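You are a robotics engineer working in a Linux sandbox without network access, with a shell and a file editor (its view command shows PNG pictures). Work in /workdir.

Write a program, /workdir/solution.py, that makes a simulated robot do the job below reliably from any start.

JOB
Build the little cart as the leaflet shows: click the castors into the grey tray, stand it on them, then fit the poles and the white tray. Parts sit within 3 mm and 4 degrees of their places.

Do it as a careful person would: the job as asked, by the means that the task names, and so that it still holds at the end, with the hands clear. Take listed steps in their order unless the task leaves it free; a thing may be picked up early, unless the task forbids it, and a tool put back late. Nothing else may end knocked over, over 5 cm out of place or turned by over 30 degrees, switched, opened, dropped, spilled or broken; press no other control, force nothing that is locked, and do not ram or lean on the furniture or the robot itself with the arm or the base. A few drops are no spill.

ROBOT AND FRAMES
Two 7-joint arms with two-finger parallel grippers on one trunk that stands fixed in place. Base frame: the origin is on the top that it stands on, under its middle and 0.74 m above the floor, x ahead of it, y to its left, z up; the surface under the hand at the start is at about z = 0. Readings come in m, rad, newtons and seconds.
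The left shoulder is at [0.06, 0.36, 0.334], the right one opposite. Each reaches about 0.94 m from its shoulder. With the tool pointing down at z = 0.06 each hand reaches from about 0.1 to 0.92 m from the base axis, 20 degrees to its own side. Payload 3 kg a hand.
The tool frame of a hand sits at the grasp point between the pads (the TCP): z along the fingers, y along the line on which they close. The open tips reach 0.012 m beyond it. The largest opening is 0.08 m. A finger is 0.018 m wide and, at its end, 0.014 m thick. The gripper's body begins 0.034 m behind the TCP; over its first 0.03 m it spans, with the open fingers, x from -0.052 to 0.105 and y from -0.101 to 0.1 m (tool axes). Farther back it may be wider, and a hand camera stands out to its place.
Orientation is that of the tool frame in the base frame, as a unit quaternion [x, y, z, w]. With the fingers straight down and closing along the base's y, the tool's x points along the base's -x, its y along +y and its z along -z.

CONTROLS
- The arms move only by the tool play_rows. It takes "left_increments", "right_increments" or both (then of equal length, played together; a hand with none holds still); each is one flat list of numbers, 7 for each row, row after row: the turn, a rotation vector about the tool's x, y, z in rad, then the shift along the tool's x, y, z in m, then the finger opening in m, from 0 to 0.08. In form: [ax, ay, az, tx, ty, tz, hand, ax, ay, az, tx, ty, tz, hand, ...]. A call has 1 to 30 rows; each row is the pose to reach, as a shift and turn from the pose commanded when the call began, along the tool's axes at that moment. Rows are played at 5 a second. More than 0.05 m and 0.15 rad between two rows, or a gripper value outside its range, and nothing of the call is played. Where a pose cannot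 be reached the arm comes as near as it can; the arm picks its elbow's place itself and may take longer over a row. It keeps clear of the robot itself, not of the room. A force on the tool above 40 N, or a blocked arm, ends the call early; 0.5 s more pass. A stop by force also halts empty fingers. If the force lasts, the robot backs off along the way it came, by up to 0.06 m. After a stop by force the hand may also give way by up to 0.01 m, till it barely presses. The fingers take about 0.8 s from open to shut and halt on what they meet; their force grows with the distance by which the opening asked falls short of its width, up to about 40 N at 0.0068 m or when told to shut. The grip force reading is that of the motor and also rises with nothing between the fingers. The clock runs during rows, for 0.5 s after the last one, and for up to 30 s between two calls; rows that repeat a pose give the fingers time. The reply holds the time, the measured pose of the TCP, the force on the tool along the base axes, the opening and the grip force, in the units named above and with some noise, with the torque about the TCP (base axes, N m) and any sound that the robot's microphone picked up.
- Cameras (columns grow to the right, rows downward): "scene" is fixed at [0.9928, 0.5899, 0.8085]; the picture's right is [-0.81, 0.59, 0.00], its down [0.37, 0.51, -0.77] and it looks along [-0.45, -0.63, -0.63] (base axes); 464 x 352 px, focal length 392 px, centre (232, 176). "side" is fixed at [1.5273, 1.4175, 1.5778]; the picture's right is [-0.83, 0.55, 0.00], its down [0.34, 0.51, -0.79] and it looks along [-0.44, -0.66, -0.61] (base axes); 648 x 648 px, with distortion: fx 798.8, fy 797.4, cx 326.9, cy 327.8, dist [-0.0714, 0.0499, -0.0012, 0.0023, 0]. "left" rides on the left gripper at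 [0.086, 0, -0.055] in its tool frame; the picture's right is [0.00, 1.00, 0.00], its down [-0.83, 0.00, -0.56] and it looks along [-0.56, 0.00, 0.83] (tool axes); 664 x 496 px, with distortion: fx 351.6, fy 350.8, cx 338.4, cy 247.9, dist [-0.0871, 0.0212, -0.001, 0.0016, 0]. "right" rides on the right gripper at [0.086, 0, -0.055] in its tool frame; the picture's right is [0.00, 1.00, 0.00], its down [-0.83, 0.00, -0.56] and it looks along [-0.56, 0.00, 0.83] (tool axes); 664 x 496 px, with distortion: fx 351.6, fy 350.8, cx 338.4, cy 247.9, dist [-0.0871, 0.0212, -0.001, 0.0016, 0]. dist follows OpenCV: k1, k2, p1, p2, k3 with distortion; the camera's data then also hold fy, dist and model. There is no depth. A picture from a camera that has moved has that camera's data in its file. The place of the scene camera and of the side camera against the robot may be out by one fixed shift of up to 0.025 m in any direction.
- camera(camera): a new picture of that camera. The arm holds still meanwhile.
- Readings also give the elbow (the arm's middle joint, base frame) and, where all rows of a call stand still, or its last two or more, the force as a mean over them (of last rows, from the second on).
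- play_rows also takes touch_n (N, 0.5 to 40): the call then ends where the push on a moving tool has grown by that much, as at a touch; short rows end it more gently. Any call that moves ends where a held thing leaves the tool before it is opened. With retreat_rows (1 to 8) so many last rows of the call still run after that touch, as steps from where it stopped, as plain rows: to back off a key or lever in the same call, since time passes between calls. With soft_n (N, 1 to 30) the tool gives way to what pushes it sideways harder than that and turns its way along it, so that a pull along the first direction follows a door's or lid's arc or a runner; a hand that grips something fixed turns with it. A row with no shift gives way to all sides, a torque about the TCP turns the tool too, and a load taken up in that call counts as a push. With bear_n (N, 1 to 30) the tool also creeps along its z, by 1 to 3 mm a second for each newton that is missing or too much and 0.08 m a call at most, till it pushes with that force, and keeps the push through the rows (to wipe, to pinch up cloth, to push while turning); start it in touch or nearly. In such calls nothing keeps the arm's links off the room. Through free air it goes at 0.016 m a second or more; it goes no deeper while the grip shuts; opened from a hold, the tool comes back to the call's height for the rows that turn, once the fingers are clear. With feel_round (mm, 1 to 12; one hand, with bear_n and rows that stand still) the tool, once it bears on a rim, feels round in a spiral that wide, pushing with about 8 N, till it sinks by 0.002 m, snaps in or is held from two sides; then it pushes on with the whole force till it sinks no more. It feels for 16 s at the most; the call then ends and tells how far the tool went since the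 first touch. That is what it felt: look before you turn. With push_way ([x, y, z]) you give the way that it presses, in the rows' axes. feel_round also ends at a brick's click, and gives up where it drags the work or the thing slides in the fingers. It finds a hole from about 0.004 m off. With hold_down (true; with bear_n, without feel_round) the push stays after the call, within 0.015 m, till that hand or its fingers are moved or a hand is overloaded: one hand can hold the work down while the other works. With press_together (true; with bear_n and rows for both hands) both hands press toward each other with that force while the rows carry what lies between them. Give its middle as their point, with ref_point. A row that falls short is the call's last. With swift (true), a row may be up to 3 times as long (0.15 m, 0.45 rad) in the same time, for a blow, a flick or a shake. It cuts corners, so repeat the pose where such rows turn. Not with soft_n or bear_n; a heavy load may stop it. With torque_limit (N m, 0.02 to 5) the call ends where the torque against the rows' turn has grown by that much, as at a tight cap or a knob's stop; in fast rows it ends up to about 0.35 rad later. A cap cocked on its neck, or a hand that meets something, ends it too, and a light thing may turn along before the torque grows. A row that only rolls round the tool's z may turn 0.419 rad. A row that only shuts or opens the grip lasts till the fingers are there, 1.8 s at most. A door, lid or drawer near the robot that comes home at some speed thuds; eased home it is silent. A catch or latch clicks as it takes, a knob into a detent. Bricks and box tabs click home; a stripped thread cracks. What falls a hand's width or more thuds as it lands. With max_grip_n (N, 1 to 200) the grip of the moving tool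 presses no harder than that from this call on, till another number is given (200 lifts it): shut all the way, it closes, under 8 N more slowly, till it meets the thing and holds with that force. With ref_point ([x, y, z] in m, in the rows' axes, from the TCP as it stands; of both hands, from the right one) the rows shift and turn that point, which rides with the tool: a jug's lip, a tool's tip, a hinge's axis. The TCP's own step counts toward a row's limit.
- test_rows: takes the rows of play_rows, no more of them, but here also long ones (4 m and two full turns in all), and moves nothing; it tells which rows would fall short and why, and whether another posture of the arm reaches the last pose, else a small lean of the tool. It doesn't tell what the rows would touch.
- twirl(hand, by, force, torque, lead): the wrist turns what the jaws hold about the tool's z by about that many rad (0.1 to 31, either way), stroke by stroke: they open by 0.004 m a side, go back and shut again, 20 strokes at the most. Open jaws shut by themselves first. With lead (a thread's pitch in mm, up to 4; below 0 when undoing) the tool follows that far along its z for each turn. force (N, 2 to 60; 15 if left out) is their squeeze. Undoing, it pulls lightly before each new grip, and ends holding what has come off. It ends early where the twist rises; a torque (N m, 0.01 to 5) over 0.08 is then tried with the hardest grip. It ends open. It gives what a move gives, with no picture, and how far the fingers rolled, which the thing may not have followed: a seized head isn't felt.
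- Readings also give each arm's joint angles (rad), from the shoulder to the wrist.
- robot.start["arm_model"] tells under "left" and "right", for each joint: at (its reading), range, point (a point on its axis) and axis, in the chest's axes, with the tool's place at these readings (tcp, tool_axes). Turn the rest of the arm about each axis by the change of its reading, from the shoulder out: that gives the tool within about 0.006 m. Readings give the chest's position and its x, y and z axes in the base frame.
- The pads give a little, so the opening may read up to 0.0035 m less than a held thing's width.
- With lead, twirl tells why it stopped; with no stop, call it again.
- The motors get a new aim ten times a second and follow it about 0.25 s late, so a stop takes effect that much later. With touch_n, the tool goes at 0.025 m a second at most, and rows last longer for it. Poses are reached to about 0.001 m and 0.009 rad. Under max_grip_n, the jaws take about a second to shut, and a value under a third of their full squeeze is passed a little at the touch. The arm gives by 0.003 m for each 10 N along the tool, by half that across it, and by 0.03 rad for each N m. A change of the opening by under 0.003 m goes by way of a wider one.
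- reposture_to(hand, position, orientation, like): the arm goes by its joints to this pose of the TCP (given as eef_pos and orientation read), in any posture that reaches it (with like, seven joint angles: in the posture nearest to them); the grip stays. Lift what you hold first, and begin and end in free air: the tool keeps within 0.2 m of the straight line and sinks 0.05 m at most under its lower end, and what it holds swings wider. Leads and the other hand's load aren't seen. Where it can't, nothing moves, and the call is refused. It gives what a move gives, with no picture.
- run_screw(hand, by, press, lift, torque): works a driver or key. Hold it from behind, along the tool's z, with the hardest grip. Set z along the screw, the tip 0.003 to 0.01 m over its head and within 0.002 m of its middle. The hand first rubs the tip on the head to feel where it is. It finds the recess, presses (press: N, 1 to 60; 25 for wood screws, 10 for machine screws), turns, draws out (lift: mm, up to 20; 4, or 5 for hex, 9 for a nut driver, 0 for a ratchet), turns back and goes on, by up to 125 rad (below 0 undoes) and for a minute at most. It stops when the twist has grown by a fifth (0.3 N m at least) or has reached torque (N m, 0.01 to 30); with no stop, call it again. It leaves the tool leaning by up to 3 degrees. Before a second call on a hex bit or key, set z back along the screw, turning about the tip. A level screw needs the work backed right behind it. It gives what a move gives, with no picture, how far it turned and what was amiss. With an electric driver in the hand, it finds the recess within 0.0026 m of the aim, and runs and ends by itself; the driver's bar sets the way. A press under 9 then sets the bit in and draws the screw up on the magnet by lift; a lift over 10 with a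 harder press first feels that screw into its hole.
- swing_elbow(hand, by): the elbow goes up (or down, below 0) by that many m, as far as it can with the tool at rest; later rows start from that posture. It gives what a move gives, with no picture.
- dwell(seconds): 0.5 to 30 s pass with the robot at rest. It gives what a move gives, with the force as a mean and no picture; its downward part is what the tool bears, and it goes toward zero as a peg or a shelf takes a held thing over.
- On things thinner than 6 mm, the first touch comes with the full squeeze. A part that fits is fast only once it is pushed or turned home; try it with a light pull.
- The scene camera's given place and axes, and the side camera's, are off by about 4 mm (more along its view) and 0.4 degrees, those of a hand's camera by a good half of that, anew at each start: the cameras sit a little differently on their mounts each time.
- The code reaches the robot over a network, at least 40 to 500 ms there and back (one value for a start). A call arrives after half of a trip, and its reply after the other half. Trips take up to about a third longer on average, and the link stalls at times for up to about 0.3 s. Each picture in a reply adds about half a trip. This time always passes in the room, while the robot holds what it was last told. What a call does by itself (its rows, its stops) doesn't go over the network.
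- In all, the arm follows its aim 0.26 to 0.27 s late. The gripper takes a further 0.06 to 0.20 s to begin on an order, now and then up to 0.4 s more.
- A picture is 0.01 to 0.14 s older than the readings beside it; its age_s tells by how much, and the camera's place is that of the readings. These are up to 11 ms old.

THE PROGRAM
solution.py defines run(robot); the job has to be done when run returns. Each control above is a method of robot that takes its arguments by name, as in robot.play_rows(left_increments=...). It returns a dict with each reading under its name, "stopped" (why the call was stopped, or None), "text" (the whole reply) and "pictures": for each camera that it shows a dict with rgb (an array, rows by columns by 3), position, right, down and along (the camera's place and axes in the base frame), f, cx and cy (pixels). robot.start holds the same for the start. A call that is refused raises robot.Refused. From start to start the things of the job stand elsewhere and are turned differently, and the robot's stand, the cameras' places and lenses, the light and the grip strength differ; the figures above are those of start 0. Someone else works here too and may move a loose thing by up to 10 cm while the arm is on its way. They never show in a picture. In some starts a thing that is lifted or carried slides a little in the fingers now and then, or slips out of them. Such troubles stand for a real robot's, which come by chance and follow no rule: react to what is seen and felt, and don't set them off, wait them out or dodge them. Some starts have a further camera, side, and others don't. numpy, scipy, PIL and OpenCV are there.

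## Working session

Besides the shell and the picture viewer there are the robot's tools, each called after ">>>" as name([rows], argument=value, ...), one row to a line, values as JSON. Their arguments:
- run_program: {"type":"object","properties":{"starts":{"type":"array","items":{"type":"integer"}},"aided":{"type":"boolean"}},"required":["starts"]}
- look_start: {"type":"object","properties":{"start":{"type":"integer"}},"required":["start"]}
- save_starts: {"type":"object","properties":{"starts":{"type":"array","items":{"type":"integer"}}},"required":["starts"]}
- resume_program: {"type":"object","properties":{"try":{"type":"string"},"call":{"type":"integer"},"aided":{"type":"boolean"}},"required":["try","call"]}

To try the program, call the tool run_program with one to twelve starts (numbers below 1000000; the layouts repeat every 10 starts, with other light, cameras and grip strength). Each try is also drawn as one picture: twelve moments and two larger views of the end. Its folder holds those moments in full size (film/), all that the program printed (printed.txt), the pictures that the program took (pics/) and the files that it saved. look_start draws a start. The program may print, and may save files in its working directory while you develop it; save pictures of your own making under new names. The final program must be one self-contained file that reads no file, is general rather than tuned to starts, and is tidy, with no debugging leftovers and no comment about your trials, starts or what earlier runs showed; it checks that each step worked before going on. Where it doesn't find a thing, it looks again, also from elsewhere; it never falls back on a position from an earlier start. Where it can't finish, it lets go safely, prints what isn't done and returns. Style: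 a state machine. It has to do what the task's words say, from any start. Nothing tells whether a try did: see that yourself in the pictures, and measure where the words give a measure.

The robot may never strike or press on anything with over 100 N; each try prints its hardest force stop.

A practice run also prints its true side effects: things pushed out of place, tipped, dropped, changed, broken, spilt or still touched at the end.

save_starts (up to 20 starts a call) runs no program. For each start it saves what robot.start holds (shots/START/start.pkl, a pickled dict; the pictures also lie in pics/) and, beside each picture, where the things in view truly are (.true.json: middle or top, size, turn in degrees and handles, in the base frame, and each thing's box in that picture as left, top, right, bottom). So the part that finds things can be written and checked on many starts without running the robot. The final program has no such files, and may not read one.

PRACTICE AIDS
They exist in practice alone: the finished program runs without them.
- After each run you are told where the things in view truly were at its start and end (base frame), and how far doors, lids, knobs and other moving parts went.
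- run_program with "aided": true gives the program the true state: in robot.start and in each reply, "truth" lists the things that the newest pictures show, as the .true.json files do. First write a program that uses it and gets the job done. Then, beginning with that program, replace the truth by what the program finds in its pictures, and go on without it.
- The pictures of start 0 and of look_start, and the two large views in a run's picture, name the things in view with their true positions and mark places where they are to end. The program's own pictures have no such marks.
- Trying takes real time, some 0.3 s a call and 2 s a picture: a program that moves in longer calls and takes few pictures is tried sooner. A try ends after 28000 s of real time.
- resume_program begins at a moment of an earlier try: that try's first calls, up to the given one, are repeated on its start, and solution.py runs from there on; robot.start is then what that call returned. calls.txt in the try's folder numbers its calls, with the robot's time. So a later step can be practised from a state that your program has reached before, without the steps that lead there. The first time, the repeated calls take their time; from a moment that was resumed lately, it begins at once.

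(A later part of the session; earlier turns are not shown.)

```bash
cd /workdir; cat src/c_pictures.py src/d_search.py
```

```text
# ---------------------------------------------------------------------------- pictures

# Tints are log(red / green) and log(blue / green), counted from white.
WOOD = np.array([0.21, -0.30])
RED = np.array([0.60, -0.10])


class Lens:
    """What is learnt about one hand camera: how it sits on its mount, and its colours."""

    def __init__(self):
        self.correction = np.eye(4)
        self.white = None
        self.table = None

    def learn_colours(self, pictures):
        """Take white from the open fingers, and the table's tint from the commonest one below."""
        shanks = [(0.0105, 0.0565 * side, -0.02) for side in (-1, 1)]
        self.white = np.median([p.read(p.colours, p.project(apply(p.tool, shanks))) for p in pictures], (0, 1))
        spots = np.array(list(itertools.product(np.arange(0.3, 0.7, 0.01), np.arange(-0.6, 0.5, 0.01), [0.0])))
        tints = np.vstack([p.read(p.tint, p.project(spots[p.shows(spots)])) for p in pictures])
        tints = tints[(np.linalg.norm(tints, axis=1) > 0.12) & (tints @ WOOD < 0.5 * WOOD @ WOOD)]
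        if len(tints) < 100:
            raise Trouble("the table top does not show")
        self.table = np.median(tints, 0)


class Picture:
    """One picture of a hand camera, with the solids of the robot and of the hand's load that block its view."""

    def __init__(self, data, lens, tool_pose, robot=(), load=()):
        self.lens, self.tool, self.robot, self.load = lens, tool_pose, robot, load
        self.rgb = data["rgb"].astype(np.float32)
        left, _, right = np.linalg.svd(np.column_stack([data["right"], data["down"], data["along"]]))
        self.given = pose(data["position"], left @ right)
        self.focal = np.array([data["f"], data.get("fy", data["f"])], float)
        self.centre = np.array([data["cx"], data["cy"]], float) - 0.5
        self.dist = np.array(data.get("dist", np.zeros(5)), float)
        self.size = np.array(self.rgb.shape[1::-1])
        self.smooth = cv2.GaussianBlur(self.rgb, (0, 0), 0.7)
        logs = np.log(self.smooth + 6)
        self.colours = np.dstack([logs[..., ::2] - logs[..., 1:2], logs.mean(-1)])

    @property
    def tint(self):
        return self.colours[..., :2] - self.lens.white[:2]

    def share_of(self, tint):
        """How far each pixel is on the way from white to this tint, from 0 to 1."""
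        return np.clip(self.tint @ (tint / (tint @ tint)), 0, 1).astype(np.float32)

    @property
    def frame(self):
        return self.given @ self.lens.correction

    @property
    def eye(self):
        return self.frame[:3, 3]

    def pixels(self, local):
        """Where points given in the camera's own frame show."""
        depth = np.maximum(local[..., 2], 1e-3)
        x, y = np.clip(local[..., 0] / depth, -2, 2), np.clip(local[..., 1] / depth, -2, 2)
        k1, k2, p1, p2, k3 = self.dist
        r2 = x * x + y * y
        radial = 1 + r2 * (k1 + r2 * (k2 + r2 * k3))
        bent = np.stack([x * radial + 2 * p1 * x * y + p2 * (r2 + 2 * x * x),
                         y * radial + p1 * (r2 + 2 * y * y) + 2 * p2 * x * y], -1)
        return np.where((local[..., 2] > 0.01)[..., None], bent * self.focal + self.centre, -1e3)

    def project(self, points):
        return self.pixels(apply(inverse(self.frame), points))

    def rays(self, pixels):
        """The directions in which these pixels look."""
        plain = ((pixels - self.centre) / self.focal).reshape(-1, 1, 2)
        plain = cv2.undistortPoints(plain, np.eye(3), self.dist).reshape(pixels.shape)
        return np.insert(plain, 2, 1.0, -1) @ self.frame[:3, :3].T

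    def inside(self, pixels, margin=3):
        return ((pixels > margin) & (pixels < self.size - 1 - margin)).all(-1)

    def shows(self, points, screens=()):
        """Which points are in the picture and behind neither the robot, its load nor the given solids."""
        shown = self.inside(self.project(points))
        for solids, grown in ((self.robot, 2 * MM), (self.load, MM), (screens, -0.5 * MM)):
            shown[shown] = ~hidden(solids, self.eye, points[shown], grown)
        return shown

    def of_the_load(self):
        """The same picture, for a look at what the hand holds."""
        twin = copy.copy(self)
        twin.load = ()
        return twin

    @staticmethod
    def read(image, pixels):
        flat = pixels.reshape(-1, 2).astype(np.float32)
        count = len(flat)
        flat = np.vstack([flat, np.zeros((256 - count % 256, 2), np.float32)]).reshape(-1, 256, 2)
        values = cv2.remap(image, flat, None, cv2.INTER_LINEAR, borderMode=cv2.BORDER_REPLICATE)
        return values.reshape(-1, *image.shape[2:])[:count].reshape(pixels.shape[:-1] + image.shape[2:])

    def step_across(self, pixels, normals, shades, reach):
        """Look along the normals for the step in colour that best matches each edge point.

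        Returns how far out it lies, in pixels, and how strong it is.
        """
        far = np.ceil(2.5 * reach.max(initial=1.0)) + 1.5
        offsets = np.arange(-far, far + 0.1, 0.5)
        spots = pixels[:, None] + offsets[:, None] * normals[:, None]
        along = normals[:, None, ::-1] * (1, -1)
        colours = sum(self.read(self.smooth, spots + k * along) for k in (-1, 0, 1)) / 3
        change = colours[:, 2:] - colours[:, :-2]
        level = colours.mean((1, 2))[:, None] + 25
        bright = change.mean(-1)
        tint = np.linalg.norm(change - bright[..., None], axis=-1)
        wanted = np.where(shades[:, None] * bright >= 0, np.abs(bright), 0)
        strength = np.hypot(wanted, 1.5 * tint) / level
        before, middle, after = strength[:, :-2], strength[:, 1:-1], strength[:, 2:]
        places = offsets[2:-2]
        merit = np.where((middle >= before) & (middle > after), np.sqrt(middle), 0)
        best = (merit * np.exp(-0.5 * (places / reach[:, None]) ** 2)).argmax(1)
        rows = np.arange(len(pixels))
        before, middle, after = before[rows, best], middle[rows, best], after[rows, best]
        fine = np.clip(0.25 * (before - after) / np.minimum(before - 2 * middle + after, -1e-6), -0.25, 0.25)
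        return places[best] + fine, middle * (merit[rows, best] > 0)


class Sighting:
    """The edges of a model matched to one picture."""

    def __init__(self, picture, model, to_camera, within=0.0, screens=()):
        self.picture = picture
        edges = model.seen_from(inverse(to_camera)[:3, 3])
        edges = edges[picture.shows(apply(picture.frame @ to_camera, edges[:, :3]), screens)]
        self.points = edges[:, :3]
        pixels = self.project(to_camera)
        tangents, outward = (picture.pixels(apply(to_camera, self.points + 0.1 * MM * edges[:, k:k + 3])) - pixels
                             for k in (3, 6))
        normals = unit(tangents)[:, ::-1] * (1, -1)
        self.normals = normals * np.where((normals * outward).sum(1) < 0, -1, 1)[:, None]
        scale = picture.focal[0] / apply(to_camera, self.points)[:, 2]
        self.reach, self.tolerance = np.clip(within * scale, 1.0, 20.0), np.maximum(0.45 * MM * scale, 1.0)
        self.lengths = np.minimum(np.linalg.norm(tangents, axis=1) / (0.1 * MM * scale), 1.0)
        self.offsets, self.strengths = picture.step_across(pixels, self.normals, edges[:, 9], self.reach)
        self.targets = (pixels * self.normals).sum(1) + self.offsets
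        self.weights = self.lengths * np.clip(self.strengths / 0.05, 0, 1)

    def project(self, to_camera):
        return self.picture.pixels(apply(to_camera, self.points))

    def misses(self, to_camera):
        return (self.project(to_camera) * self.normals).sum(1) - self.targets

    def agreeing(self):
        return (np.abs(self.offsets) < self.tolerance) * np.clip(self.strengths / 0.03, 0, 1)


def adjust(views, to_camera, sigmas, spread, screens=()):
    """Find the values that lay the models' edges on those of the pictures.

    views lists (picture, model); to_camera(values, k) is the model's pose in the camera of
    view k; sigmas is the scatter expected of each value, and spread how far an edge may lie
    from its place at first.  Returns the values and the sightings at them.
    """
    sigmas = np.array(sigmas, float)
    values = np.zeros(len(sigmas))
    nudges = np.eye(len(sigmas)) * 1e-5

    def sight(within):
        return [Sighting(picture, model, to_camera(values, k), within, screens)
                for k, (picture, model) in enumerate(views)]

    for within in [spread, *np.geomspace(spread, 0.0004, 2 + int(np.log(spread / 0.0004) / 0.5)), 0.0]:
        sightings = sight(within)

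        def misses(at):
            return np.concatenate([s.misses(to_camera(at, k)) for k, s in enumerate(sightings)])

        miss = misses(values)
        slopes = np.column_stack([(misses(values + nudge) - miss) / 1e-5 for nudge in nudges])
        trust = np.concatenate([s.weights for s in sightings]) * 0.25
        reach = np.concatenate([s.reach for s in sightings])
        step = np.zeros(len(sigmas))
        for _ in range(5):
            weights = trust / (1 + ((miss + slopes @ step) / (0.5 * reach)) ** 2) ** 2
            weighted = slopes.T * weights
            step = -np.linalg.solve(weighted @ slopes + np.diag(sigmas ** -2), weighted @ miss + values / sigmas ** 2)
        values = values + step
    return values, sight(0.0)


def support(sightings):
    """The share of the edges in view that lie on an edge of the picture."""
    return float(sum(s.lengths @ s.agreeing() for s in sightings) / max(sum(s.lengths.sum() for s in sightings), 32))


# How far a thing may lie from where it is expected: along three axes, then about them (rad).
FLAT = (0.02, 0.02, 0.001, 0.002, 0.002, 0.1)
IN_A_HOLE = (0.002, 0.002, 0.001, 0.05, 0.05, 0.1)
NEAR = (0.003, 0.003, 0.003, 0.05, 0.05, 0.05)
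IN_HAND = (0.004, 0.001, 0.004, 0.04, 0.08, 0.05)
TILTED = (0.005, 0.005, 0.01, 0.08, 0.08, 0.05)
FREE = (0.02, 0.02, 0.02, 0.2, 0.2, 0.2)


def fit(model, guess, pictures, sigmas=FREE, spread=0.005, screens=(), pivot=None):
    """The pose near the guess at which the model matches the pictures, and its support.

    The sigmas count in the frame of the pivot, which is the guess itself unless given.
    """
    pivot = guess if pivot is None else pivot
    starts, local = [inverse(picture.frame) @ pivot for picture in pictures], inverse(pivot) @ guess
    values, sightings = adjust([(picture, model) for picture in pictures], lambda v, k: starts[k] @ twist(v) @ local,
                               sigmas, spread, screens)
    return pivot @ twist(values) @ local, support(sightings)


def calibrate(lens, pictures, model, guess):
    """Correct the camera's seat on its mount from views of one tray from several sides."""
    starts = [inverse(picture.given) @ guess for picture in pictures]
    before = inverse(lens.correction)
    values, sightings = adjust([(picture, model) for picture in pictures],
                               lambda v, k: twist(v[:6]) @ before @ starts[k] @ twist(v[6:]),
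                               (0.003,) * 3 + (0.005,) * 3 + FLAT, 0.006)
    lens.correction = inverse(twist(values[:6]) @ before)
    return guess @ twist(values[6:]), support(sightings)


# --------------------------------------------------------------------------- searching

CELL = 0.004
CELLS = np.dstack(np.meshgrid(np.arange(0.1, 0.9, CELL), np.arange(-0.85, 0.75, CELL), indexing="ij"))


def from_above(pictures, height, measure, screens=()):
    """For each picture, the measure at the cells of a level plane; masked where they are hidden."""
    points = np.dstack([CELLS, np.full(CELLS.shape[:2], height)])
    return np.ma.array([p.read(measure(p), p.project(points)) for p in pictures],
                       mask=[~p.shows(points, screens) for p in pictures])


def tablelike(picture):
    return picture.share_of(picture.lens.table)


def woodlike(picture):
    return picture.share_of(WOOD)


def plasticlike(picture):
    return 1 - np.maximum(tablelike(picture), woodlike(picture))


def covered(pictures, points):
    """Whether neither wood nor table shows at these points in any picture."""
    return all(p.read(plasticlike(p), p.project(points)).mean() > 0.25 for p in pictures if p.shows(points).all())


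def rectangles(image, half, count):
    """The poses of the best few rectangles that are bright within and dark all round."""
    reach = int((np.hypot(*half) + 0.03) / CELL)
    spots = np.dstack(np.mgrid[-reach:reach + 1, -reach:reach + 1]) * CELL
    yaws, scores = np.arange(0, 180, 4), []
    for yaw in yaws:
        beyond = (np.abs(spots @ turn(Z, yaw)[:2, :2]) - half).max(-1)
        within, around = (beyond < 0) * (1 + 2.0 * (beyond > -0.02)), (beyond > 0) & (beyond < 0.02)
        scores.append(cv2.filter2D(image, -1, within / within.sum() - around / around.sum()))
    best, found = np.max(scores, 0), []
    for _ in range(count):
        cell = np.unravel_index(best.argmax(), best.shape)
        found.append(pose([*CELLS[cell], 0], turn(Z, yaws[np.argmax(scores, 0)[cell]])))
        best[np.linalg.norm(CELLS - CELLS[cell], axis=-1) < 0.12] = -1
    return found


def search(model, pictures, measure, height, half, stances, taken=()):
    """Find a thing with a rectangular outline at this height that stands in one of the stances, away from taken places.

    Returns its pose and support.  Each picture also judges by itself, since the cameras may not agree yet.
    """
    def judged(guess):
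        singles = [[picture] for picture in pictures if picture.inside(picture.project(guess[:3, 3]), 60)]
        fits = [fit(model, guess, chosen, FLAT, 0.01) for chosen in [pictures] + singles]
        return fits[0][0], np.mean([share for _, share in fits])

    image = from_above(pictures, height, measure).mean(0).filled(0.3).astype(np.float32)
    spots = [spot for spot in rectangles(image, half, 3) if all(np.linalg.norm(spot[:2, 3] - p[:2]) > 0.06 for p in taken)]
    return max((judged(spot @ stance) for spot in spots for stance in stances), key=lambda found: found[1])


def paints_in(picture, around, screens):
    """How much better than its surroundings each pixel near a point matches each of a castor's paints."""
    red = np.clip((picture.tint[..., 0] - 0.3) / 0.15, 0, 1)
    plastic = np.clip(2 * plasticlike(picture) - 0.5, 0, 1) * (1 - red)
    level = picture.colours[..., 2]
    patch = around + np.array(list(itertools.product(np.arange(-0.06, 0.06, 0.002), repeat=2))) @ picture.frame.T[:2, :3]
    pixels, open_to_view = picture.project(patch), picture.shows(patch, screens)
    own = pixels[open_to_view & (np.linalg.norm(patch - around, axis=1) < 0.028)]
    levels = picture.read(level, own)[picture.read(plastic, own) > 0.5]
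    light = np.clip((level - np.percentile(levels if len(levels) else level, 90) + 0.75) / 0.35, 0, 1)
    paints = 2 * np.dstack([plastic * (1 - light), plastic * light - 3 * red, plastic, red]).astype(np.float32) - 1
    beside = pixels[open_to_view & (np.linalg.norm(patch - around, axis=1) > 0.04)]
    paints -= (picture.read(paints, beside) + 1).clip(0).sum(0) / max(2 * len(beside), 1)
    for pixel in pixels[~open_to_view].astype(int):
        cv2.circle(paints, tuple(pixel), 4, (0, 0, 0, 0), -1)
    return paints


def castor_likeness(rotations, centres, views):
    """How well castors at these poses match the colours of the pictures; 1 at best."""
    points, normals, kinds = CASTOR_PAINT[:, :3], CASTOR_PAINT[:, 3:6], CASTOR_PAINT[:, 6].astype(int)
    total = 0
    for picture, paints in views:
        eyes = np.einsum("fij,fi->fj", rotations, picture.eye - centres)[:, None]
        facing = np.maximum(unit(eyes)[:, 0] @ normals.T, 0)
        facing[:, kinds >= 2] *= ~HOOD.hides(eyes, points[kinds >= 2])
        facing[:, kinds == 1] *= ~TAB.hides(eyes, points[kinds == 1], 1.5 * MM)
        pixels = picture.project(points @ rotations.transpose(0, 2, 1) + centres[:, None])
        total += (picture.read(paints, pixels)[:, np.arange(len(kinds)), kinds] * facing).sum(1) / facing.sum(1)
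    return total / len(views)


def locate_castor(near, pictures, screens=()):
    """The pose of a castor that lies anyhow near a point, and how sure that is.

    Poses from all round climb toward a better match of colours; the best are fitted to the edges.
    """
    views = [(picture, paints_in(picture, near, screens)) for picture in pictures]
    random = np.random.default_rng(0)
    rotations = Rotation.from_quat(random.normal(size=(1500, 4))).as_matrix()
    centres = near + random.normal(size=(1500, 3)) * (0.006, 0.006, 0.002)
    scores = castor_likeness(rotations, centres, views)
    for survivors, size in zip(np.geomspace(700, 6, 50).astype(int), np.geomspace(1, 0.25, 50)):
        count = max(survivors, 120)
        kept = np.resize(np.argsort(-scores)[:survivors], count)
        rotations, centres, scores = rotations[kept], centres[kept], scores[kept]
        turned = rotations @ Rotation.from_rotvec(random.normal(size=(count, 3)) * 0.2 * size).as_matrix()
        turned[random.random(count) < 0.1] *= (-1, -1, 1)
        moved = centres + random.normal(size=(count, 3)) * 0.004 * size
        tried = castor_likeness(turned, moved, views)
        better = tried > scores
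        rotations[better], centres[better], scores[better] = turned[better], moved[better], tried[better]
    fits = [fit(CASTOR, pose(centres[k], rotations[k]), pictures, FREE, 0.002, screens) for k in np.argsort(-scores)[:4]]
    return max(fits, key=lambda f: f[1] + castor_likeness(f[0][None, :3, :3], f[0][None, :3, 3], views)[0])


def under(points, grid):
    """The values of a grid of cells under these points."""
    return Picture.read(grid.astype(np.float32), (points[..., 1::-1] - CELLS[0, 0, ::-1]) / CELL)


def sharp_edges(picture, table, screens):
    """The sharp edges of plastic or metal that show over the table and beside the screens.

    Returns the rays to the ends of the straight ones, and for each pixel the doubled direction
    of its edge and whether plastic or metal shows there.
    """
    rays = picture.rays(np.dstack(np.meshgrid(*(np.arange(0.5, size + 1, 2) for size in picture.size))))
    ground = picture.eye - rays * picture.eye[2] / np.minimum(rays[..., 2:], -0.1)
    shown = under(ground, cv2.erode(table, np.ones((5, 5)))) > 0.9
    shown[shown] = picture.shows(ground[shown], grown(screens, 0.002))
    shown = shown.repeat(2, 0).repeat(2, 1)[:picture.size[1], :picture.size[0]]
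    plastic = np.uint8(plasticlike(picture) > 0.5)
    fine, broad = (np.array([cv2.Sobel(image, -1, *order, scale=1 / 8) for order in ((1, 0), (0, 1))])
                   for image in (picture.colours, cv2.GaussianBlur(picture.colours, (0, 0), 2)))
    dx, dy = fine * np.clip(2 - 2.2 * (fine * broad).sum((0, 3)) / ((fine ** 2).sum((0, 3)) + 1e-9), 0, 1)[..., None]
    crests = cv2.Canny(np.int16(dx * 1000), np.int16(dy * 1000), 8, 16, L2gradient=True)
    crests *= shown * cv2.dilate(plastic, np.ones((7, 7)))
    stretches = cv2.HoughLinesP(crests, 1, np.pi / 360, 25, minLineLength=30, maxLineGap=4)
    doubled = np.dstack([(dx ** 2 - dy ** 2).sum(-1), (2 * dx * dy).sum(-1)]) * (crests > 0)[..., None]
    doubled = 4 * cv2.GaussianBlur(doubled / (np.linalg.norm(doubled, axis=-1, keepdims=True) + 0.012 ** 2), (0, 0), 1.5)
    doubled /= np.maximum(np.linalg.norm(doubled, axis=-1, keepdims=True), 1)
    return [] if stretches is None else picture.rays(stretches.reshape(-1, 2, 2)), np.dstack([doubled, plastic * shown])


def pole_likeness(ends, views, count, floors=()):
    """In how many views rods between these pairs of ends show above the floors, with both flanks on edges."""
    points = ends[:, :1] + (ends[:, 1:] - ends[:, :1]) * np.linspace(0, 1, count)[:, None]
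    total = 0
    for picture, edges in views:
        aside = np.cross(unit(ends[:, 1:] - ends[:, :1]), unit(ends.mean(1, keepdims=True) - picture.eye))
        pixels = picture.project(np.array([points + side * POLE_RADIUS * unit(aside) for side in (-1, 1)]))
        x, y = unit(pixels[0, :, -1] - pixels[0, :, 0]).T[..., None]
        found = picture.read(edges, pixels)
        agreeing = np.maximum(found[..., 0] * (y * y - x * x) - found[..., 1] * 2 * x * y, 0)
        shown = picture.read(edges, pixels.mean(0))[..., 2] * np.minimum(2 * np.linalg.norm(aside, axis=-1), 1)
        for floor in floors:
            shown *= ~floor.hides(picture.eye, points)
        total = total + (shown * (agreeing.sum(0) / 6 + agreeing.min(0) * 2 / 3)).mean(1)
    return total


def locate_pole(pictures, table, screens, floors, solids):
    """The likeliest pose of a pole that stands, lies or leans on the solids, and in how many views it shows.

    Each straight edge is tried as a flank at all heights.  The best rods then climb toward
    poses in which they match better and rest on something.
    """
    found = [sharp_edges(picture, table, screens) for picture in pictures]
    views = [(picture, edges) for picture, (_, edges) in zip(pictures, found)]
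    levels = np.array(list(itertools.product(np.arange(POLE_RADIUS, 0.26, 0.007), repeat=2)))[..., None]
    ground, seeds = heights(floors), []
    for picture, (stretches, _) in zip(pictures, found):
        for rays in stretches:
            flanks = picture.eye + rays * (levels - picture.eye[2]) / np.minimum(rays[:, 2:], -0.1)
            ends = np.vstack([flanks + side * POLE_RADIUS * unit(np.cross(*rays)) for side in (-1, 1)])
            ends = ends[(np.linalg.norm(ends[:, 1] - ends[:, 0], axis=1) < POLE_LENGTH + 0.01)
                        & (ends[..., 2] > under(ends, ground)).all(1)]
            if len(ends):
                scores = pole_likeness(ends, views, 4)
                seeds.append((scores.max(), ends[scores.argmax()]))
    if not seeds:
        return pose(), 0.0

    def rods(centres, directions):
        return centres[:, None] + unit(directions)[:, None] * np.array([[-0.5], [0.5]]) * POLE_LENGTH

    def merit(ends):
        spine = ends[:, :1] + (ends[:, 1:] - ends[:, :1]) * np.linspace(0.04, 0.96, 24)[:, None]
        gaps = np.min([solid.distance(spine) for solid in solids], axis=(0, 2)) - POLE_RADIUS
        return pole_likeness(ends, views, 24, floors) * np.exp(-np.maximum(np.abs(gaps) - 0.002, 0) / 0.02)

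    seeds = np.array([ends for _, ends in sorted(seeds, key=lambda seed: -seed[0])[:24]])
    along = unit(seeds[:, 1] - seeds[:, 0])
    ends = np.vstack([rods(seeds.mean(1) + slide * along, along) for slide in np.arange(-0.08, 0.081, 0.008)])
    scores, random = merit(ends), np.random.default_rng(0)
    for survivors, size in zip(np.geomspace(100, 4, 24).astype(int), np.geomspace(0.005, 0.001, 24)):
        kept = np.resize(np.argsort(-scores)[:survivors], 100)
        ends, scores = ends[kept], scores[kept]
        tried = ends + random.normal(size=ends.shape) * size
        tried = rods(tried.mean(1), tried[:, 1] - tried[:, 0])
        merits = merit(tried)
        ends[merits > scores], scores = tried[merits > scores], np.maximum(scores, merits)
    first, last = ends[scores.argmax()]
    return pose((first + last) / 2, axes(last - first)), float(scores.max())


def table_top(pictures):
    """The cells that belong to the table, what stands on it included."""
    green = (from_above(pictures, 0.0, tablelike).mean(0).filled(0) > 0.6).astype(np.uint8)
    green = cv2.morphologyEx(green, cv2.MORPH_OPEN, np.ones((4, 4)))
    count, labels, sizes, _ = cv2.connectedComponentsWithStats(green)
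    large = np.isin(labels, [k for k in range(1, count) if sizes[k, cv2.CC_STAT_AREA] * CELL ** 2 > 0.01])
    if not large.any():
        raise Trouble("the table top does not show")
    return cv2.fillConvexPoly(np.zeros_like(green), cv2.convexHull(cv2.findNonZero(large.astype(np.uint8))), 1)


def heights(floors):
    """How high each cell lies: on the table, or on the highest of these level slabs."""
    result = np.zeros(CELLS.shape[:2])
    for floor in floors:
        within = floor.distance(np.dstack([CELLS, np.full(result.shape, floor.frame[2, 3])])) < 0
        result[within] = np.maximum(result[within], floor.bounds[1, 2])
    return result


def grown(solids, by):
    return [Solid(solid.frame, solid.half + by, solid.is_rod) for solid in solids]


def patches(layers, least_share, least_area):
    """The patches in which a measure is high in the mean of several pictures, as masks."""
    high = (np.ma.array(layers).mean(0).filled(0) > least_share).astype(np.uint8)
    count, labels = cv2.connectedComponents(cv2.morphologyEx(high, cv2.MORPH_OPEN, np.ones((3, 3))))
    return [labels == k for k in range(1, count) if (labels == k).sum() * CELL ** 2 > least_area]


def unexplained(pictures, table, ground, solids):
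    """The patches where the table or the board is covered by something other than these solids, as lists of points."""
    points, layers = np.dstack([CELLS, ground + WHEEL_RADIUS]), []
    for p in pictures:
        behind = points + (points - p.eye) * WHEEL_RADIUS / (p.eye[2] - points[..., 2:])
        shown = under(behind, cv2.erode(table, np.ones((5, 5)))) > 0.9
        shown[shown] = p.shows(behind[shown], grown(solids, 0.004))
        layers.append(np.ma.array(p.read(plasticlike(p), p.project(points)), mask=~shown))
    return [points[patch] for patch in patches(layers, 0.55, 0.0002)]


def dark_patches(pictures, floor, solids):
    """The patches where something much darker than a tray, or red, lies on its floor, as lists of points."""
    ground = heights([Solid(floor.frame, floor.half - (0.012, 0.012, 0))])
    points, layers = np.dstack([CELLS, ground + WHEEL_RADIUS]), []
    for p in pictures:
        shown = ground > 0
        shown[shown] = p.shows(points[shown], grown(solids, 0.004))
        level = p.colours[..., 2]
        usual = np.median(p.read(level, p.project(points[shown]))) if shown.sum() > 100 else -np.inf
        odd = np.maximum(np.clip((usual - 0.45 - level) / 0.3, 0, 1) * plasticlike(p), p.tint[..., 0] > 0.35)
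        layers.append(np.ma.array(p.read(odd.astype(np.float32), p.project(points)), mask=~shown))
    return [points[patch] for patch in patches(layers, 0.45, 0.00015)]
```

```bash
cd /workdir; cat src/e_arms.py
```

```text
# -------------------------------------------------------------------------------- arms

class Chain:
    """The joints of one arm, to foresee what it reaches and where its links will be."""

    # Balls that cover the right forearm: from the wrist's middle, along the forearm and along the wrist's axis.
    FOREARM = np.array([(-0.37, 0), (-0.31, 0), (-0.25, 0), (-0.19, 0.03), (-0.13, 0.06), (-0.065, 0.075),
                        (0, 0.08), (0, 0.035), (0, -0.005)])
    RADIUS = 0.065

    def __init__(self, model, chest, tool_pose):
        self.at = np.array(model["at"])
        self.low, self.high = np.array(model["range"]).T + [[0.06], [-0.06]]
        self.points = apply(chest, model["point"])
        self.axes = unit(np.array(model["axis"]) @ chest[:3, :3].T)
        self.tool = tool_pose
        self.mirror = np.sign(self.axes[4] @ (self.points[4] - self.points[3]))

    def forward(self, joints):
        frame, points, directions = np.eye(4), [], []
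        for point, axis, change in zip(self.points, self.axes, joints - self.at):
            points.append(frame[:3, :3] @ point + frame[:3, 3])
            directions.append(frame[:3, :3] @ axis)
            rotation = cv2.Rodrigues(axis * change)[0]
            frame = frame @ pose(point - rotation @ point, rotation)
        return frame @ self.tool, np.array(points), np.array(directions)

    def follow(self, poses, joints):
        """The joint angles at each pose of a path, or None if the arm falls short."""
        postures = []
        for target in poses:
            for _ in range(12):
                frame, points, directions = self.forward(joints)
                miss = np.r_[target[:3, 3] - frame[:3, 3], 0.3 * rotation_vector(target[:3, :3] @ frame[:3, :3].T)]
                if miss @ miss < 0.002 ** 2:
                    break
                freedom = np.clip(np.minimum(joints - self.low, self.high - joints) / 0.3, 0.15, 1)
                slopes = np.vstack([np.cross(directions, frame[:3, 3] - points).T, 0.3 * directions.T]) * freedom
                step = freedom * (slopes.T @ np.linalg.solve(slopes @ slopes.T + 2e-4 * np.eye(6), miss))
                joints = np.clip(joints + step / max(1.0, np.abs(step).max() / 0.3), self.low, self.high)
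            else:
                return None
            postures.append(joints)
        return postures

    def postures(self, target):
        """Fresh joint angles that reach a pose: with the elbow up, then ever farther to either side."""
        for swing in (0.0, 0.6, -0.6, 1.2, -1.2):
            joints = np.array([-0.6 * swing, 0.3, swing, 1.8, 0.0, 1.25, (self.low[6] + self.high[6]) / 2])
            frame, points, directions = self.forward(joints)
            aside = heading(target[:3, 3] - 0.2 * target[:3, 2] - points[0]) - heading(frame[:3, 3] - points[0])
            joints[0] += np.radians(aside) * np.sign(directions[0, 2])
            frame, _, directions = self.forward(joints)
            joints[6] += np.radians(wrapped(yaw_of(target) - yaw_of(frame))) * np.sign(directions[6, 2])
            joints = np.clip(joints, self.low, self.high)
            followed = self.follow(glide(self.forward(joints)[0], target, 0.1, 25), joints)
            if followed:
                yield followed[-1]

    def forearm(self, joints):
        _, points, directions = self.forward(joints)
        return points[4] + self.mirror * self.FOREARM @ directions[4:6]

    def at_ease(self, joints):
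        """Whether the shoulder and the forearm are not twisted far, and the wrist can still turn both ways."""
        return (np.abs(joints[[0, 2, 4]]) < (1.6, 1.6, 2.4)).all() and self.low[6] + 0.03 < joints[6] < self.high[6] - 0.03

    def links(self, joints):
        _, points, directions = self.forward(joints)
        spine = np.vstack([points[1:4], points[4] + self.mirror * self.FOREARM[[0, 2, 4, 6]] @ directions[4:6]]) / MM
        wrist = (points[4] + np.outer((-0.055, 0.13), self.mirror * directions[5])) / MM
        return [rod(a, b, self.RADIUS / MM) for a, b in (*zip(spine, spine[1:]), wrist)]


HAND_SKIN = skin_of(HAND_SOLIDS, 0.012)


def hand_points(opening, load=()):
    """Points on the hand, its fingers and its load, in the tool's frame."""
    return np.vstack([HAND_SKIN, skin_of(finger_solids(opening), 0.006)] + [solid.skin(0.014)[0] for solid in load])


def camera_pose(position, yaw, pitch):
    """The tool pose that puts the hand's camera at this position."""
    frame = tool(position, yaw, pitch)
    return shifted(frame, -frame[:3, :3] @ CAMERA_AT)


def postures_between(first, last, step):
    return list(np.linspace(first, last, int(np.abs(last - first).max() / step) + 2)[1:])


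# A route is a path of the tool, then stops of pose and joint angles, and the joint angles at the end.
Route = namedtuple("Route", "path stops joints")


class Router:
    """Finds ways among the solids for an arm and for some points that ride on its tool.

    A load is carried as low as it can be, and is not swung out toward the table's edge.
    """

    MARGIN = 0.022
    DESCENT_STEP = 0.011
    HIGHEST = 0.56

    def __init__(self, arm, points, solids, loaded=False):
        self.chain, self.points, self.loaded = arm.chain, points, loaded
        self.solids = solids + arm.other.solids + arm.other.placed(arm.other.load)

    def room(self, poses):
        return clearance(self.solids, np.array([apply(frame, self.points) for frame in poses]), 0.03)

    def forearm_clear(self, postures):
        places = np.array([self.chain.forearm(posture) for posture in postures])
        return clearance(self.solids, places, 0.1) > Chain.RADIUS + 0.01

    def follow(self, path, joints, watched=0):
        """The joint angles along a path, if the arm is at ease and clear from the watched pose on; else None."""
        postures = self.chain.follow(path, joints)
        fine = postures and all(map(self.chain.at_ease, postures[watched:])) and self.forearm_clear(postures[watched:])
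        return postures if fine else None

    def clear(self, path, end):
        """Whether a path to or from a tight place comes no nearer to anything than that end of it must."""
        return self.room(path) > min(0.008, self.room([end])) - 0.002

    def uprights(self, start, target):
        """For ever greater heights: the way up from the start and the way down to the target, while both are clear."""
        for height in np.arange(max(start[2, 3], target[2, 3]), self.HIGHEST, 0.02):
            lifted, above = (shifted(end, (height - end[2, 3]) * Z) for end in (start, target))
            rise, descent = glide(start, lifted, 0.02, 7), [above] + glide(above, target, self.DESCENT_STEP, 7)
            if self.room([lifted, above]) >= self.MARGIN:
                if not (self.clear(rise, start) and self.clear(descent, target)):
                    return
                yield rise, descent

    @staticmethod
    def crossings(start, end, extra_turn):
        """Level ways between two poses: straight, bowed, or round a corner with the turn before or after it."""
        straight, way = glide(start, end, 0.03, 6, extra_turn), end[:3, 3] - start[:3, 3]
        yield straight
        if np.linalg.norm(way) < 0.08:
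            return
        bulge = np.sin(np.linspace(0, np.pi, len(straight) + 1)[1:])
        for bow in (0.15, -0.15, 0.3, -0.3):
            yield [shifted(frame, bow * share * np.cross(way, Z)) for frame, share in zip(straight, bulge)]
        for leg in (way * X, way * Y):
            for corner, turns in ((shifted(start, leg), (0, extra_turn)), (shifted(end, leg - way), (extra_turn, 0))):
                yield glide(start, corner, 0.03, 6, turns[0]) + glide(corner, end, 0.03, 6, turns[1])

    def sagging(self, start, across, target):
        """The way from the start to the target that hangs as far under a level crossing as there is room."""
        def room_below(frame):
            most = frame[2, 3] - min(start[2, 3], target[2, 3])
            return next((drop for drop in np.arange(0, most, 0.015)
                         if self.room([shifted(frame, -(drop + 0.015) * Z)]) < self.MARGIN), most)

        drops = np.array([room_below(frame) for frame in across])
        drops = np.minimum(drops, np.minimum(np.r_[drops[1:], across[-1][2, 3] - target[2, 3]],
                                             np.r_[across[0][2, 3] - start[2, 3], drops[:-1]]))
        drops = np.maximum(np.minimum.accumulate(drops), np.minimum.accumulate(drops[::-1])[::-1])
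        way = [start] + [shifted(frame, -drop * Z) for frame, drop in zip(across, drops)]
        path = [frame for a, b in zip(way, way[1:]) for frame in glide(a, b, 0.04, 7)]
        return path + glide(way[-1], target, self.DESCENT_STEP, 7)

    def ways(self, start, target, extra_turn):
        """Clear paths up, across and down to the target, the lowest first."""
        farthest = max(start[0, 3], target[0, 3]) + 0.05 if self.loaded else np.inf
        for rise, descent in self.uprights(start, target):
            for across in self.crossings(rise[-1], descent[0], extra_turn):
                if max(frame[0, 3] for frame in across) < farthest and self.room(across) >= self.MARGIN:
                    if self.loaded:
                        yield self.sagging(start, rise[-1:] + across, target), 1
                    yield rise + across + descent[1:], len(rise)

    def direct(self, start, joints, target, then):
        """The first of these paths that the arm can follow, and after which the further poses are reached."""
        spin = wrapped(yaw_of(target) - yaw_of(start))
        for extra_turn in (0.0, -360.0 * np.sign(spin)):
            if self.follow(glide(start, target, 0.1, 30, extra_turn) + then, joints, -1 - len(then)):
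                for path, watched in itertools.islice(self.ways(start, target, extra_turn), 10):
                    postures = self.follow(path + then, joints, watched)
                    if postures:
                        return Route(path, [], postures[-1])
        return None

    def way_up(self, end, joints, height):
        """A clear path up to a height, if need be aside first, and the joint angles along it; or else no move."""
        for aside in [0 * X] + [turn(Z, yaw) @ X * far for far in (0.08, 0.16) for yaw in range(0, 360, 45)]:
            porch = shifted(end, aside)
            path = [end] + glide(end, porch, 0.02, 7) + glide(porch, shifted(porch, (height - end[2, 3]) * Z), 0.02, 7)
            postures = self.room(path[-1:]) >= self.MARGIN and self.clear(path, end) and self.follow(path, joints, 2)
            if postures:
                return path, postures
        return [end], [joints]

    def by_the_joints(self, start, joints, target, then):
        """A way that goes up if it can, swings into a fresh posture, and comes down in it."""
        arrivals = list(filter(None, (self.follow([target] + then, posture) for posture in self.chain.postures(target))))
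        for height in np.arange(max(start[2, 3], target[2, 3]), self.HIGHEST, 0.1) if arrivals else ():
            rise, (*_, first) = self.way_up(start, joints, height)
            for arrival in arrivals[:3]:
                ascent, postures = self.way_up(target, arrival[0], height)
                swing = postures_between(first, postures[-1], 0.06)
                if self.forearm_clear(swing) and self.room([self.chain.forward(q)[0] for q in swing]) >= self.MARGIN:
                    stops = [(self.chain.forward(q)[0], q) for q in postures_between(first, postures[-1], 0.8)[:-1]]
                    return Route(rise[1:], stops + list(zip(ascent, postures))[::2][::-1], arrival[-1])
        return None

    def route(self, start, joints, target, then=(), least_room=0.001):
        """A direct way, or else one by the joints; or None."""
        if self.room([target]) < least_room:
            return None
        return self.direct(start, joints, target, list(then)) or self.by_the_joints(start, joints, target, list(then))


class Rig:
    """The robot and its newest readings."""

    def __init__(self, robot):
        self.robot, self.reading = robot, robot.start
        self.left, self.right = Arm(self, "left"), Arm(self, "right")

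    def call(self, control, **arguments):
        try:
            self.reading = getattr(self.robot, control)(**arguments)
        except self.robot.Refused as refusal:
            raise Trouble(f"{control} was refused: {refusal}") from refusal
        return self.reading


class Arm:
    """One arm with its gripper and its camera.  Its load is a list of solids in the tool's frame."""

    def __init__(self, rig, side):
        self.rig, self.side = rig, side
        self.sign = 1 if side == "left" else -1
        self.lens = Lens()
        self.opening = 0.08
        self.bias = np.zeros(3)
        self.load = []
        self.heard_click = False
        self.aim = self.tool
        start = rig.robot.start
        chest = pose(start["chest position"], np.array(start["chest axes"]).T)
        self.chain = Chain(start["arm_model"][side], chest, self.tool)

    def read(self, name):
        return np.array(self.rig.reading[f"{self.side}_{name}"], float)

    @property
    def other(self):
        return self.rig.right if self is self.rig.left else self.rig.left

    @property
    def tool(self):
        return pose(self.read("eef_pos") + self.bias, Rotation.from_quat(self.read("orientation")).as_matrix())

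    @property
    def width(self):
        return float(self.read("grip_width"))

    @property
    def joints(self):
        return self.read("joint angles")

    @property
    def solids(self):
        return self.placed(HAND_SOLIDS + finger_solids(self.width)) + self.chain.links(self.joints)

    def placed(self, solids):
        return [solid.moved(self.tool) for solid in solids]

    def look(self):
        """Take a picture.  The camera's place also tells the small bias of the tool's reading."""
        data = self.rig.robot.camera(camera=self.side)["pictures"][self.side]
        change = np.array(data["position"]) - apply(self.tool, CAMERA_AT)
        self.bias, self.aim = self.bias + change, shifted(self.aim, change)
        return Picture(data, self.lens, self.tool, self.placed(finger_solids(self.width)) + self.other.solids,
                       self.placed(self.load) + self.other.placed(self.other.load))

    def play(self, poses, **options):
        """Go through the poses; returns why the arm stopped early, or None.

        Rows count from the commanded pose, which is not reported.  The aim keeps track of it
        and is drawn a little toward the measured pose after each call.
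        """
        while poses:
            start, rows = self.aim, []
            for target in poses[:30]:
                change = inverse(start) @ target
                rows.append([*rotation_vector(change[:3, :3]), *change[:3, 3], self.opening])
                if np.linalg.norm(rows[-1][:3]) > 2.8:
                    break
            reply = self.rig.call("play_rows", **{f"{self.side}_increments": np.ravel(rows).tolist()}, **options)
            self.heard_click |= "snap" in reply["text"] or "click" in reply["text"]
            end, poses = poses[len(rows) - 1], poses[len(rows):]
            miss = inverse(end) @ self.tool
            miss = np.r_[miss[:3, 3], rotation_vector(miss[:3, :3])]
            if "on the row's line" in (reply["stopped"] or "") and gap_between(start, end)[1] < 1:
                way = unit(end[:3, 3] - start[:3, 3])
                self.aim = shifted(end, way * (way @ (self.tool[:3, 3] - end[:3, 3])))
                return reply["stopped"]
            if reply["stopped"] or "bear_n" in options:
                self.aim = self.tool
                return reply["stopped"]
            if np.linalg.norm(miss[:3]) > 0.012 or np.linalg.norm(miss[3:]) > 0.06:
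                self.swing_to(self.tool, self.joints)
                return "it fell short"
            self.aim = end @ twist(0.3 * miss)
        return None

    def run(self, poses, **options):
        stopped = self.play(poses, **options)
        if stopped:
            raise Trouble(f"the {self.side} arm stopped: {stopped}")

    def move(self, target, step=0.03, **options):
        self.run(glide(self.aim, target, step, 6), **options)

    def shift(self, way, step=0.03, **options):
        self.move(shifted(self.aim, way), step, **options)

    def feel(self, target, force, step=0.005):
        """Move toward the target until something is touched; tells whether something was."""
        stopped = self.play(glide(self.aim, target, step, 2), touch_n=force)
        if stopped and "force" not in stopped:
            raise Trouble(f"the {self.side} arm stopped: {stopped}")
        return bool(stopped)

    def grip(self, opening, **options):
        self.opening = opening
        self.play([self.aim] * 3, **options)
        return self.width

    def try_travel(self, target, solids, then=(), least_room=0.001):
        """Go to the target if there is a clear way; tells whether there was."""
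        router = Router(self, hand_points(max(self.opening, self.width), self.load), solids, bool(self.load))
        route = router.route(self.aim, self.joints, target, then, least_room)
        if route is None:
            return False
        self.run(route.path)
        for frame, posture in route.stops:
            self.swing_to(frame, posture)
        return True

    def swing_to(self, frame, posture):
        reply = self.rig.call("reposture_to", hand=self.side, position=(frame[:3, 3] - self.bias).tolist(),
                              orientation=Rotation.from_matrix(frame[:3, :3]).as_quat().tolist(), like=posture.tolist())
        self.aim = self.tool
        if reply["stopped"]:
            raise Trouble(f"the {self.side} arm stopped: {reply['stopped']}")

    def travel(self, target, solids, then=()):
        if not self.try_travel(target, solids, then):
            raise Trouble(f"the {self.side} arm has no clear way")
```

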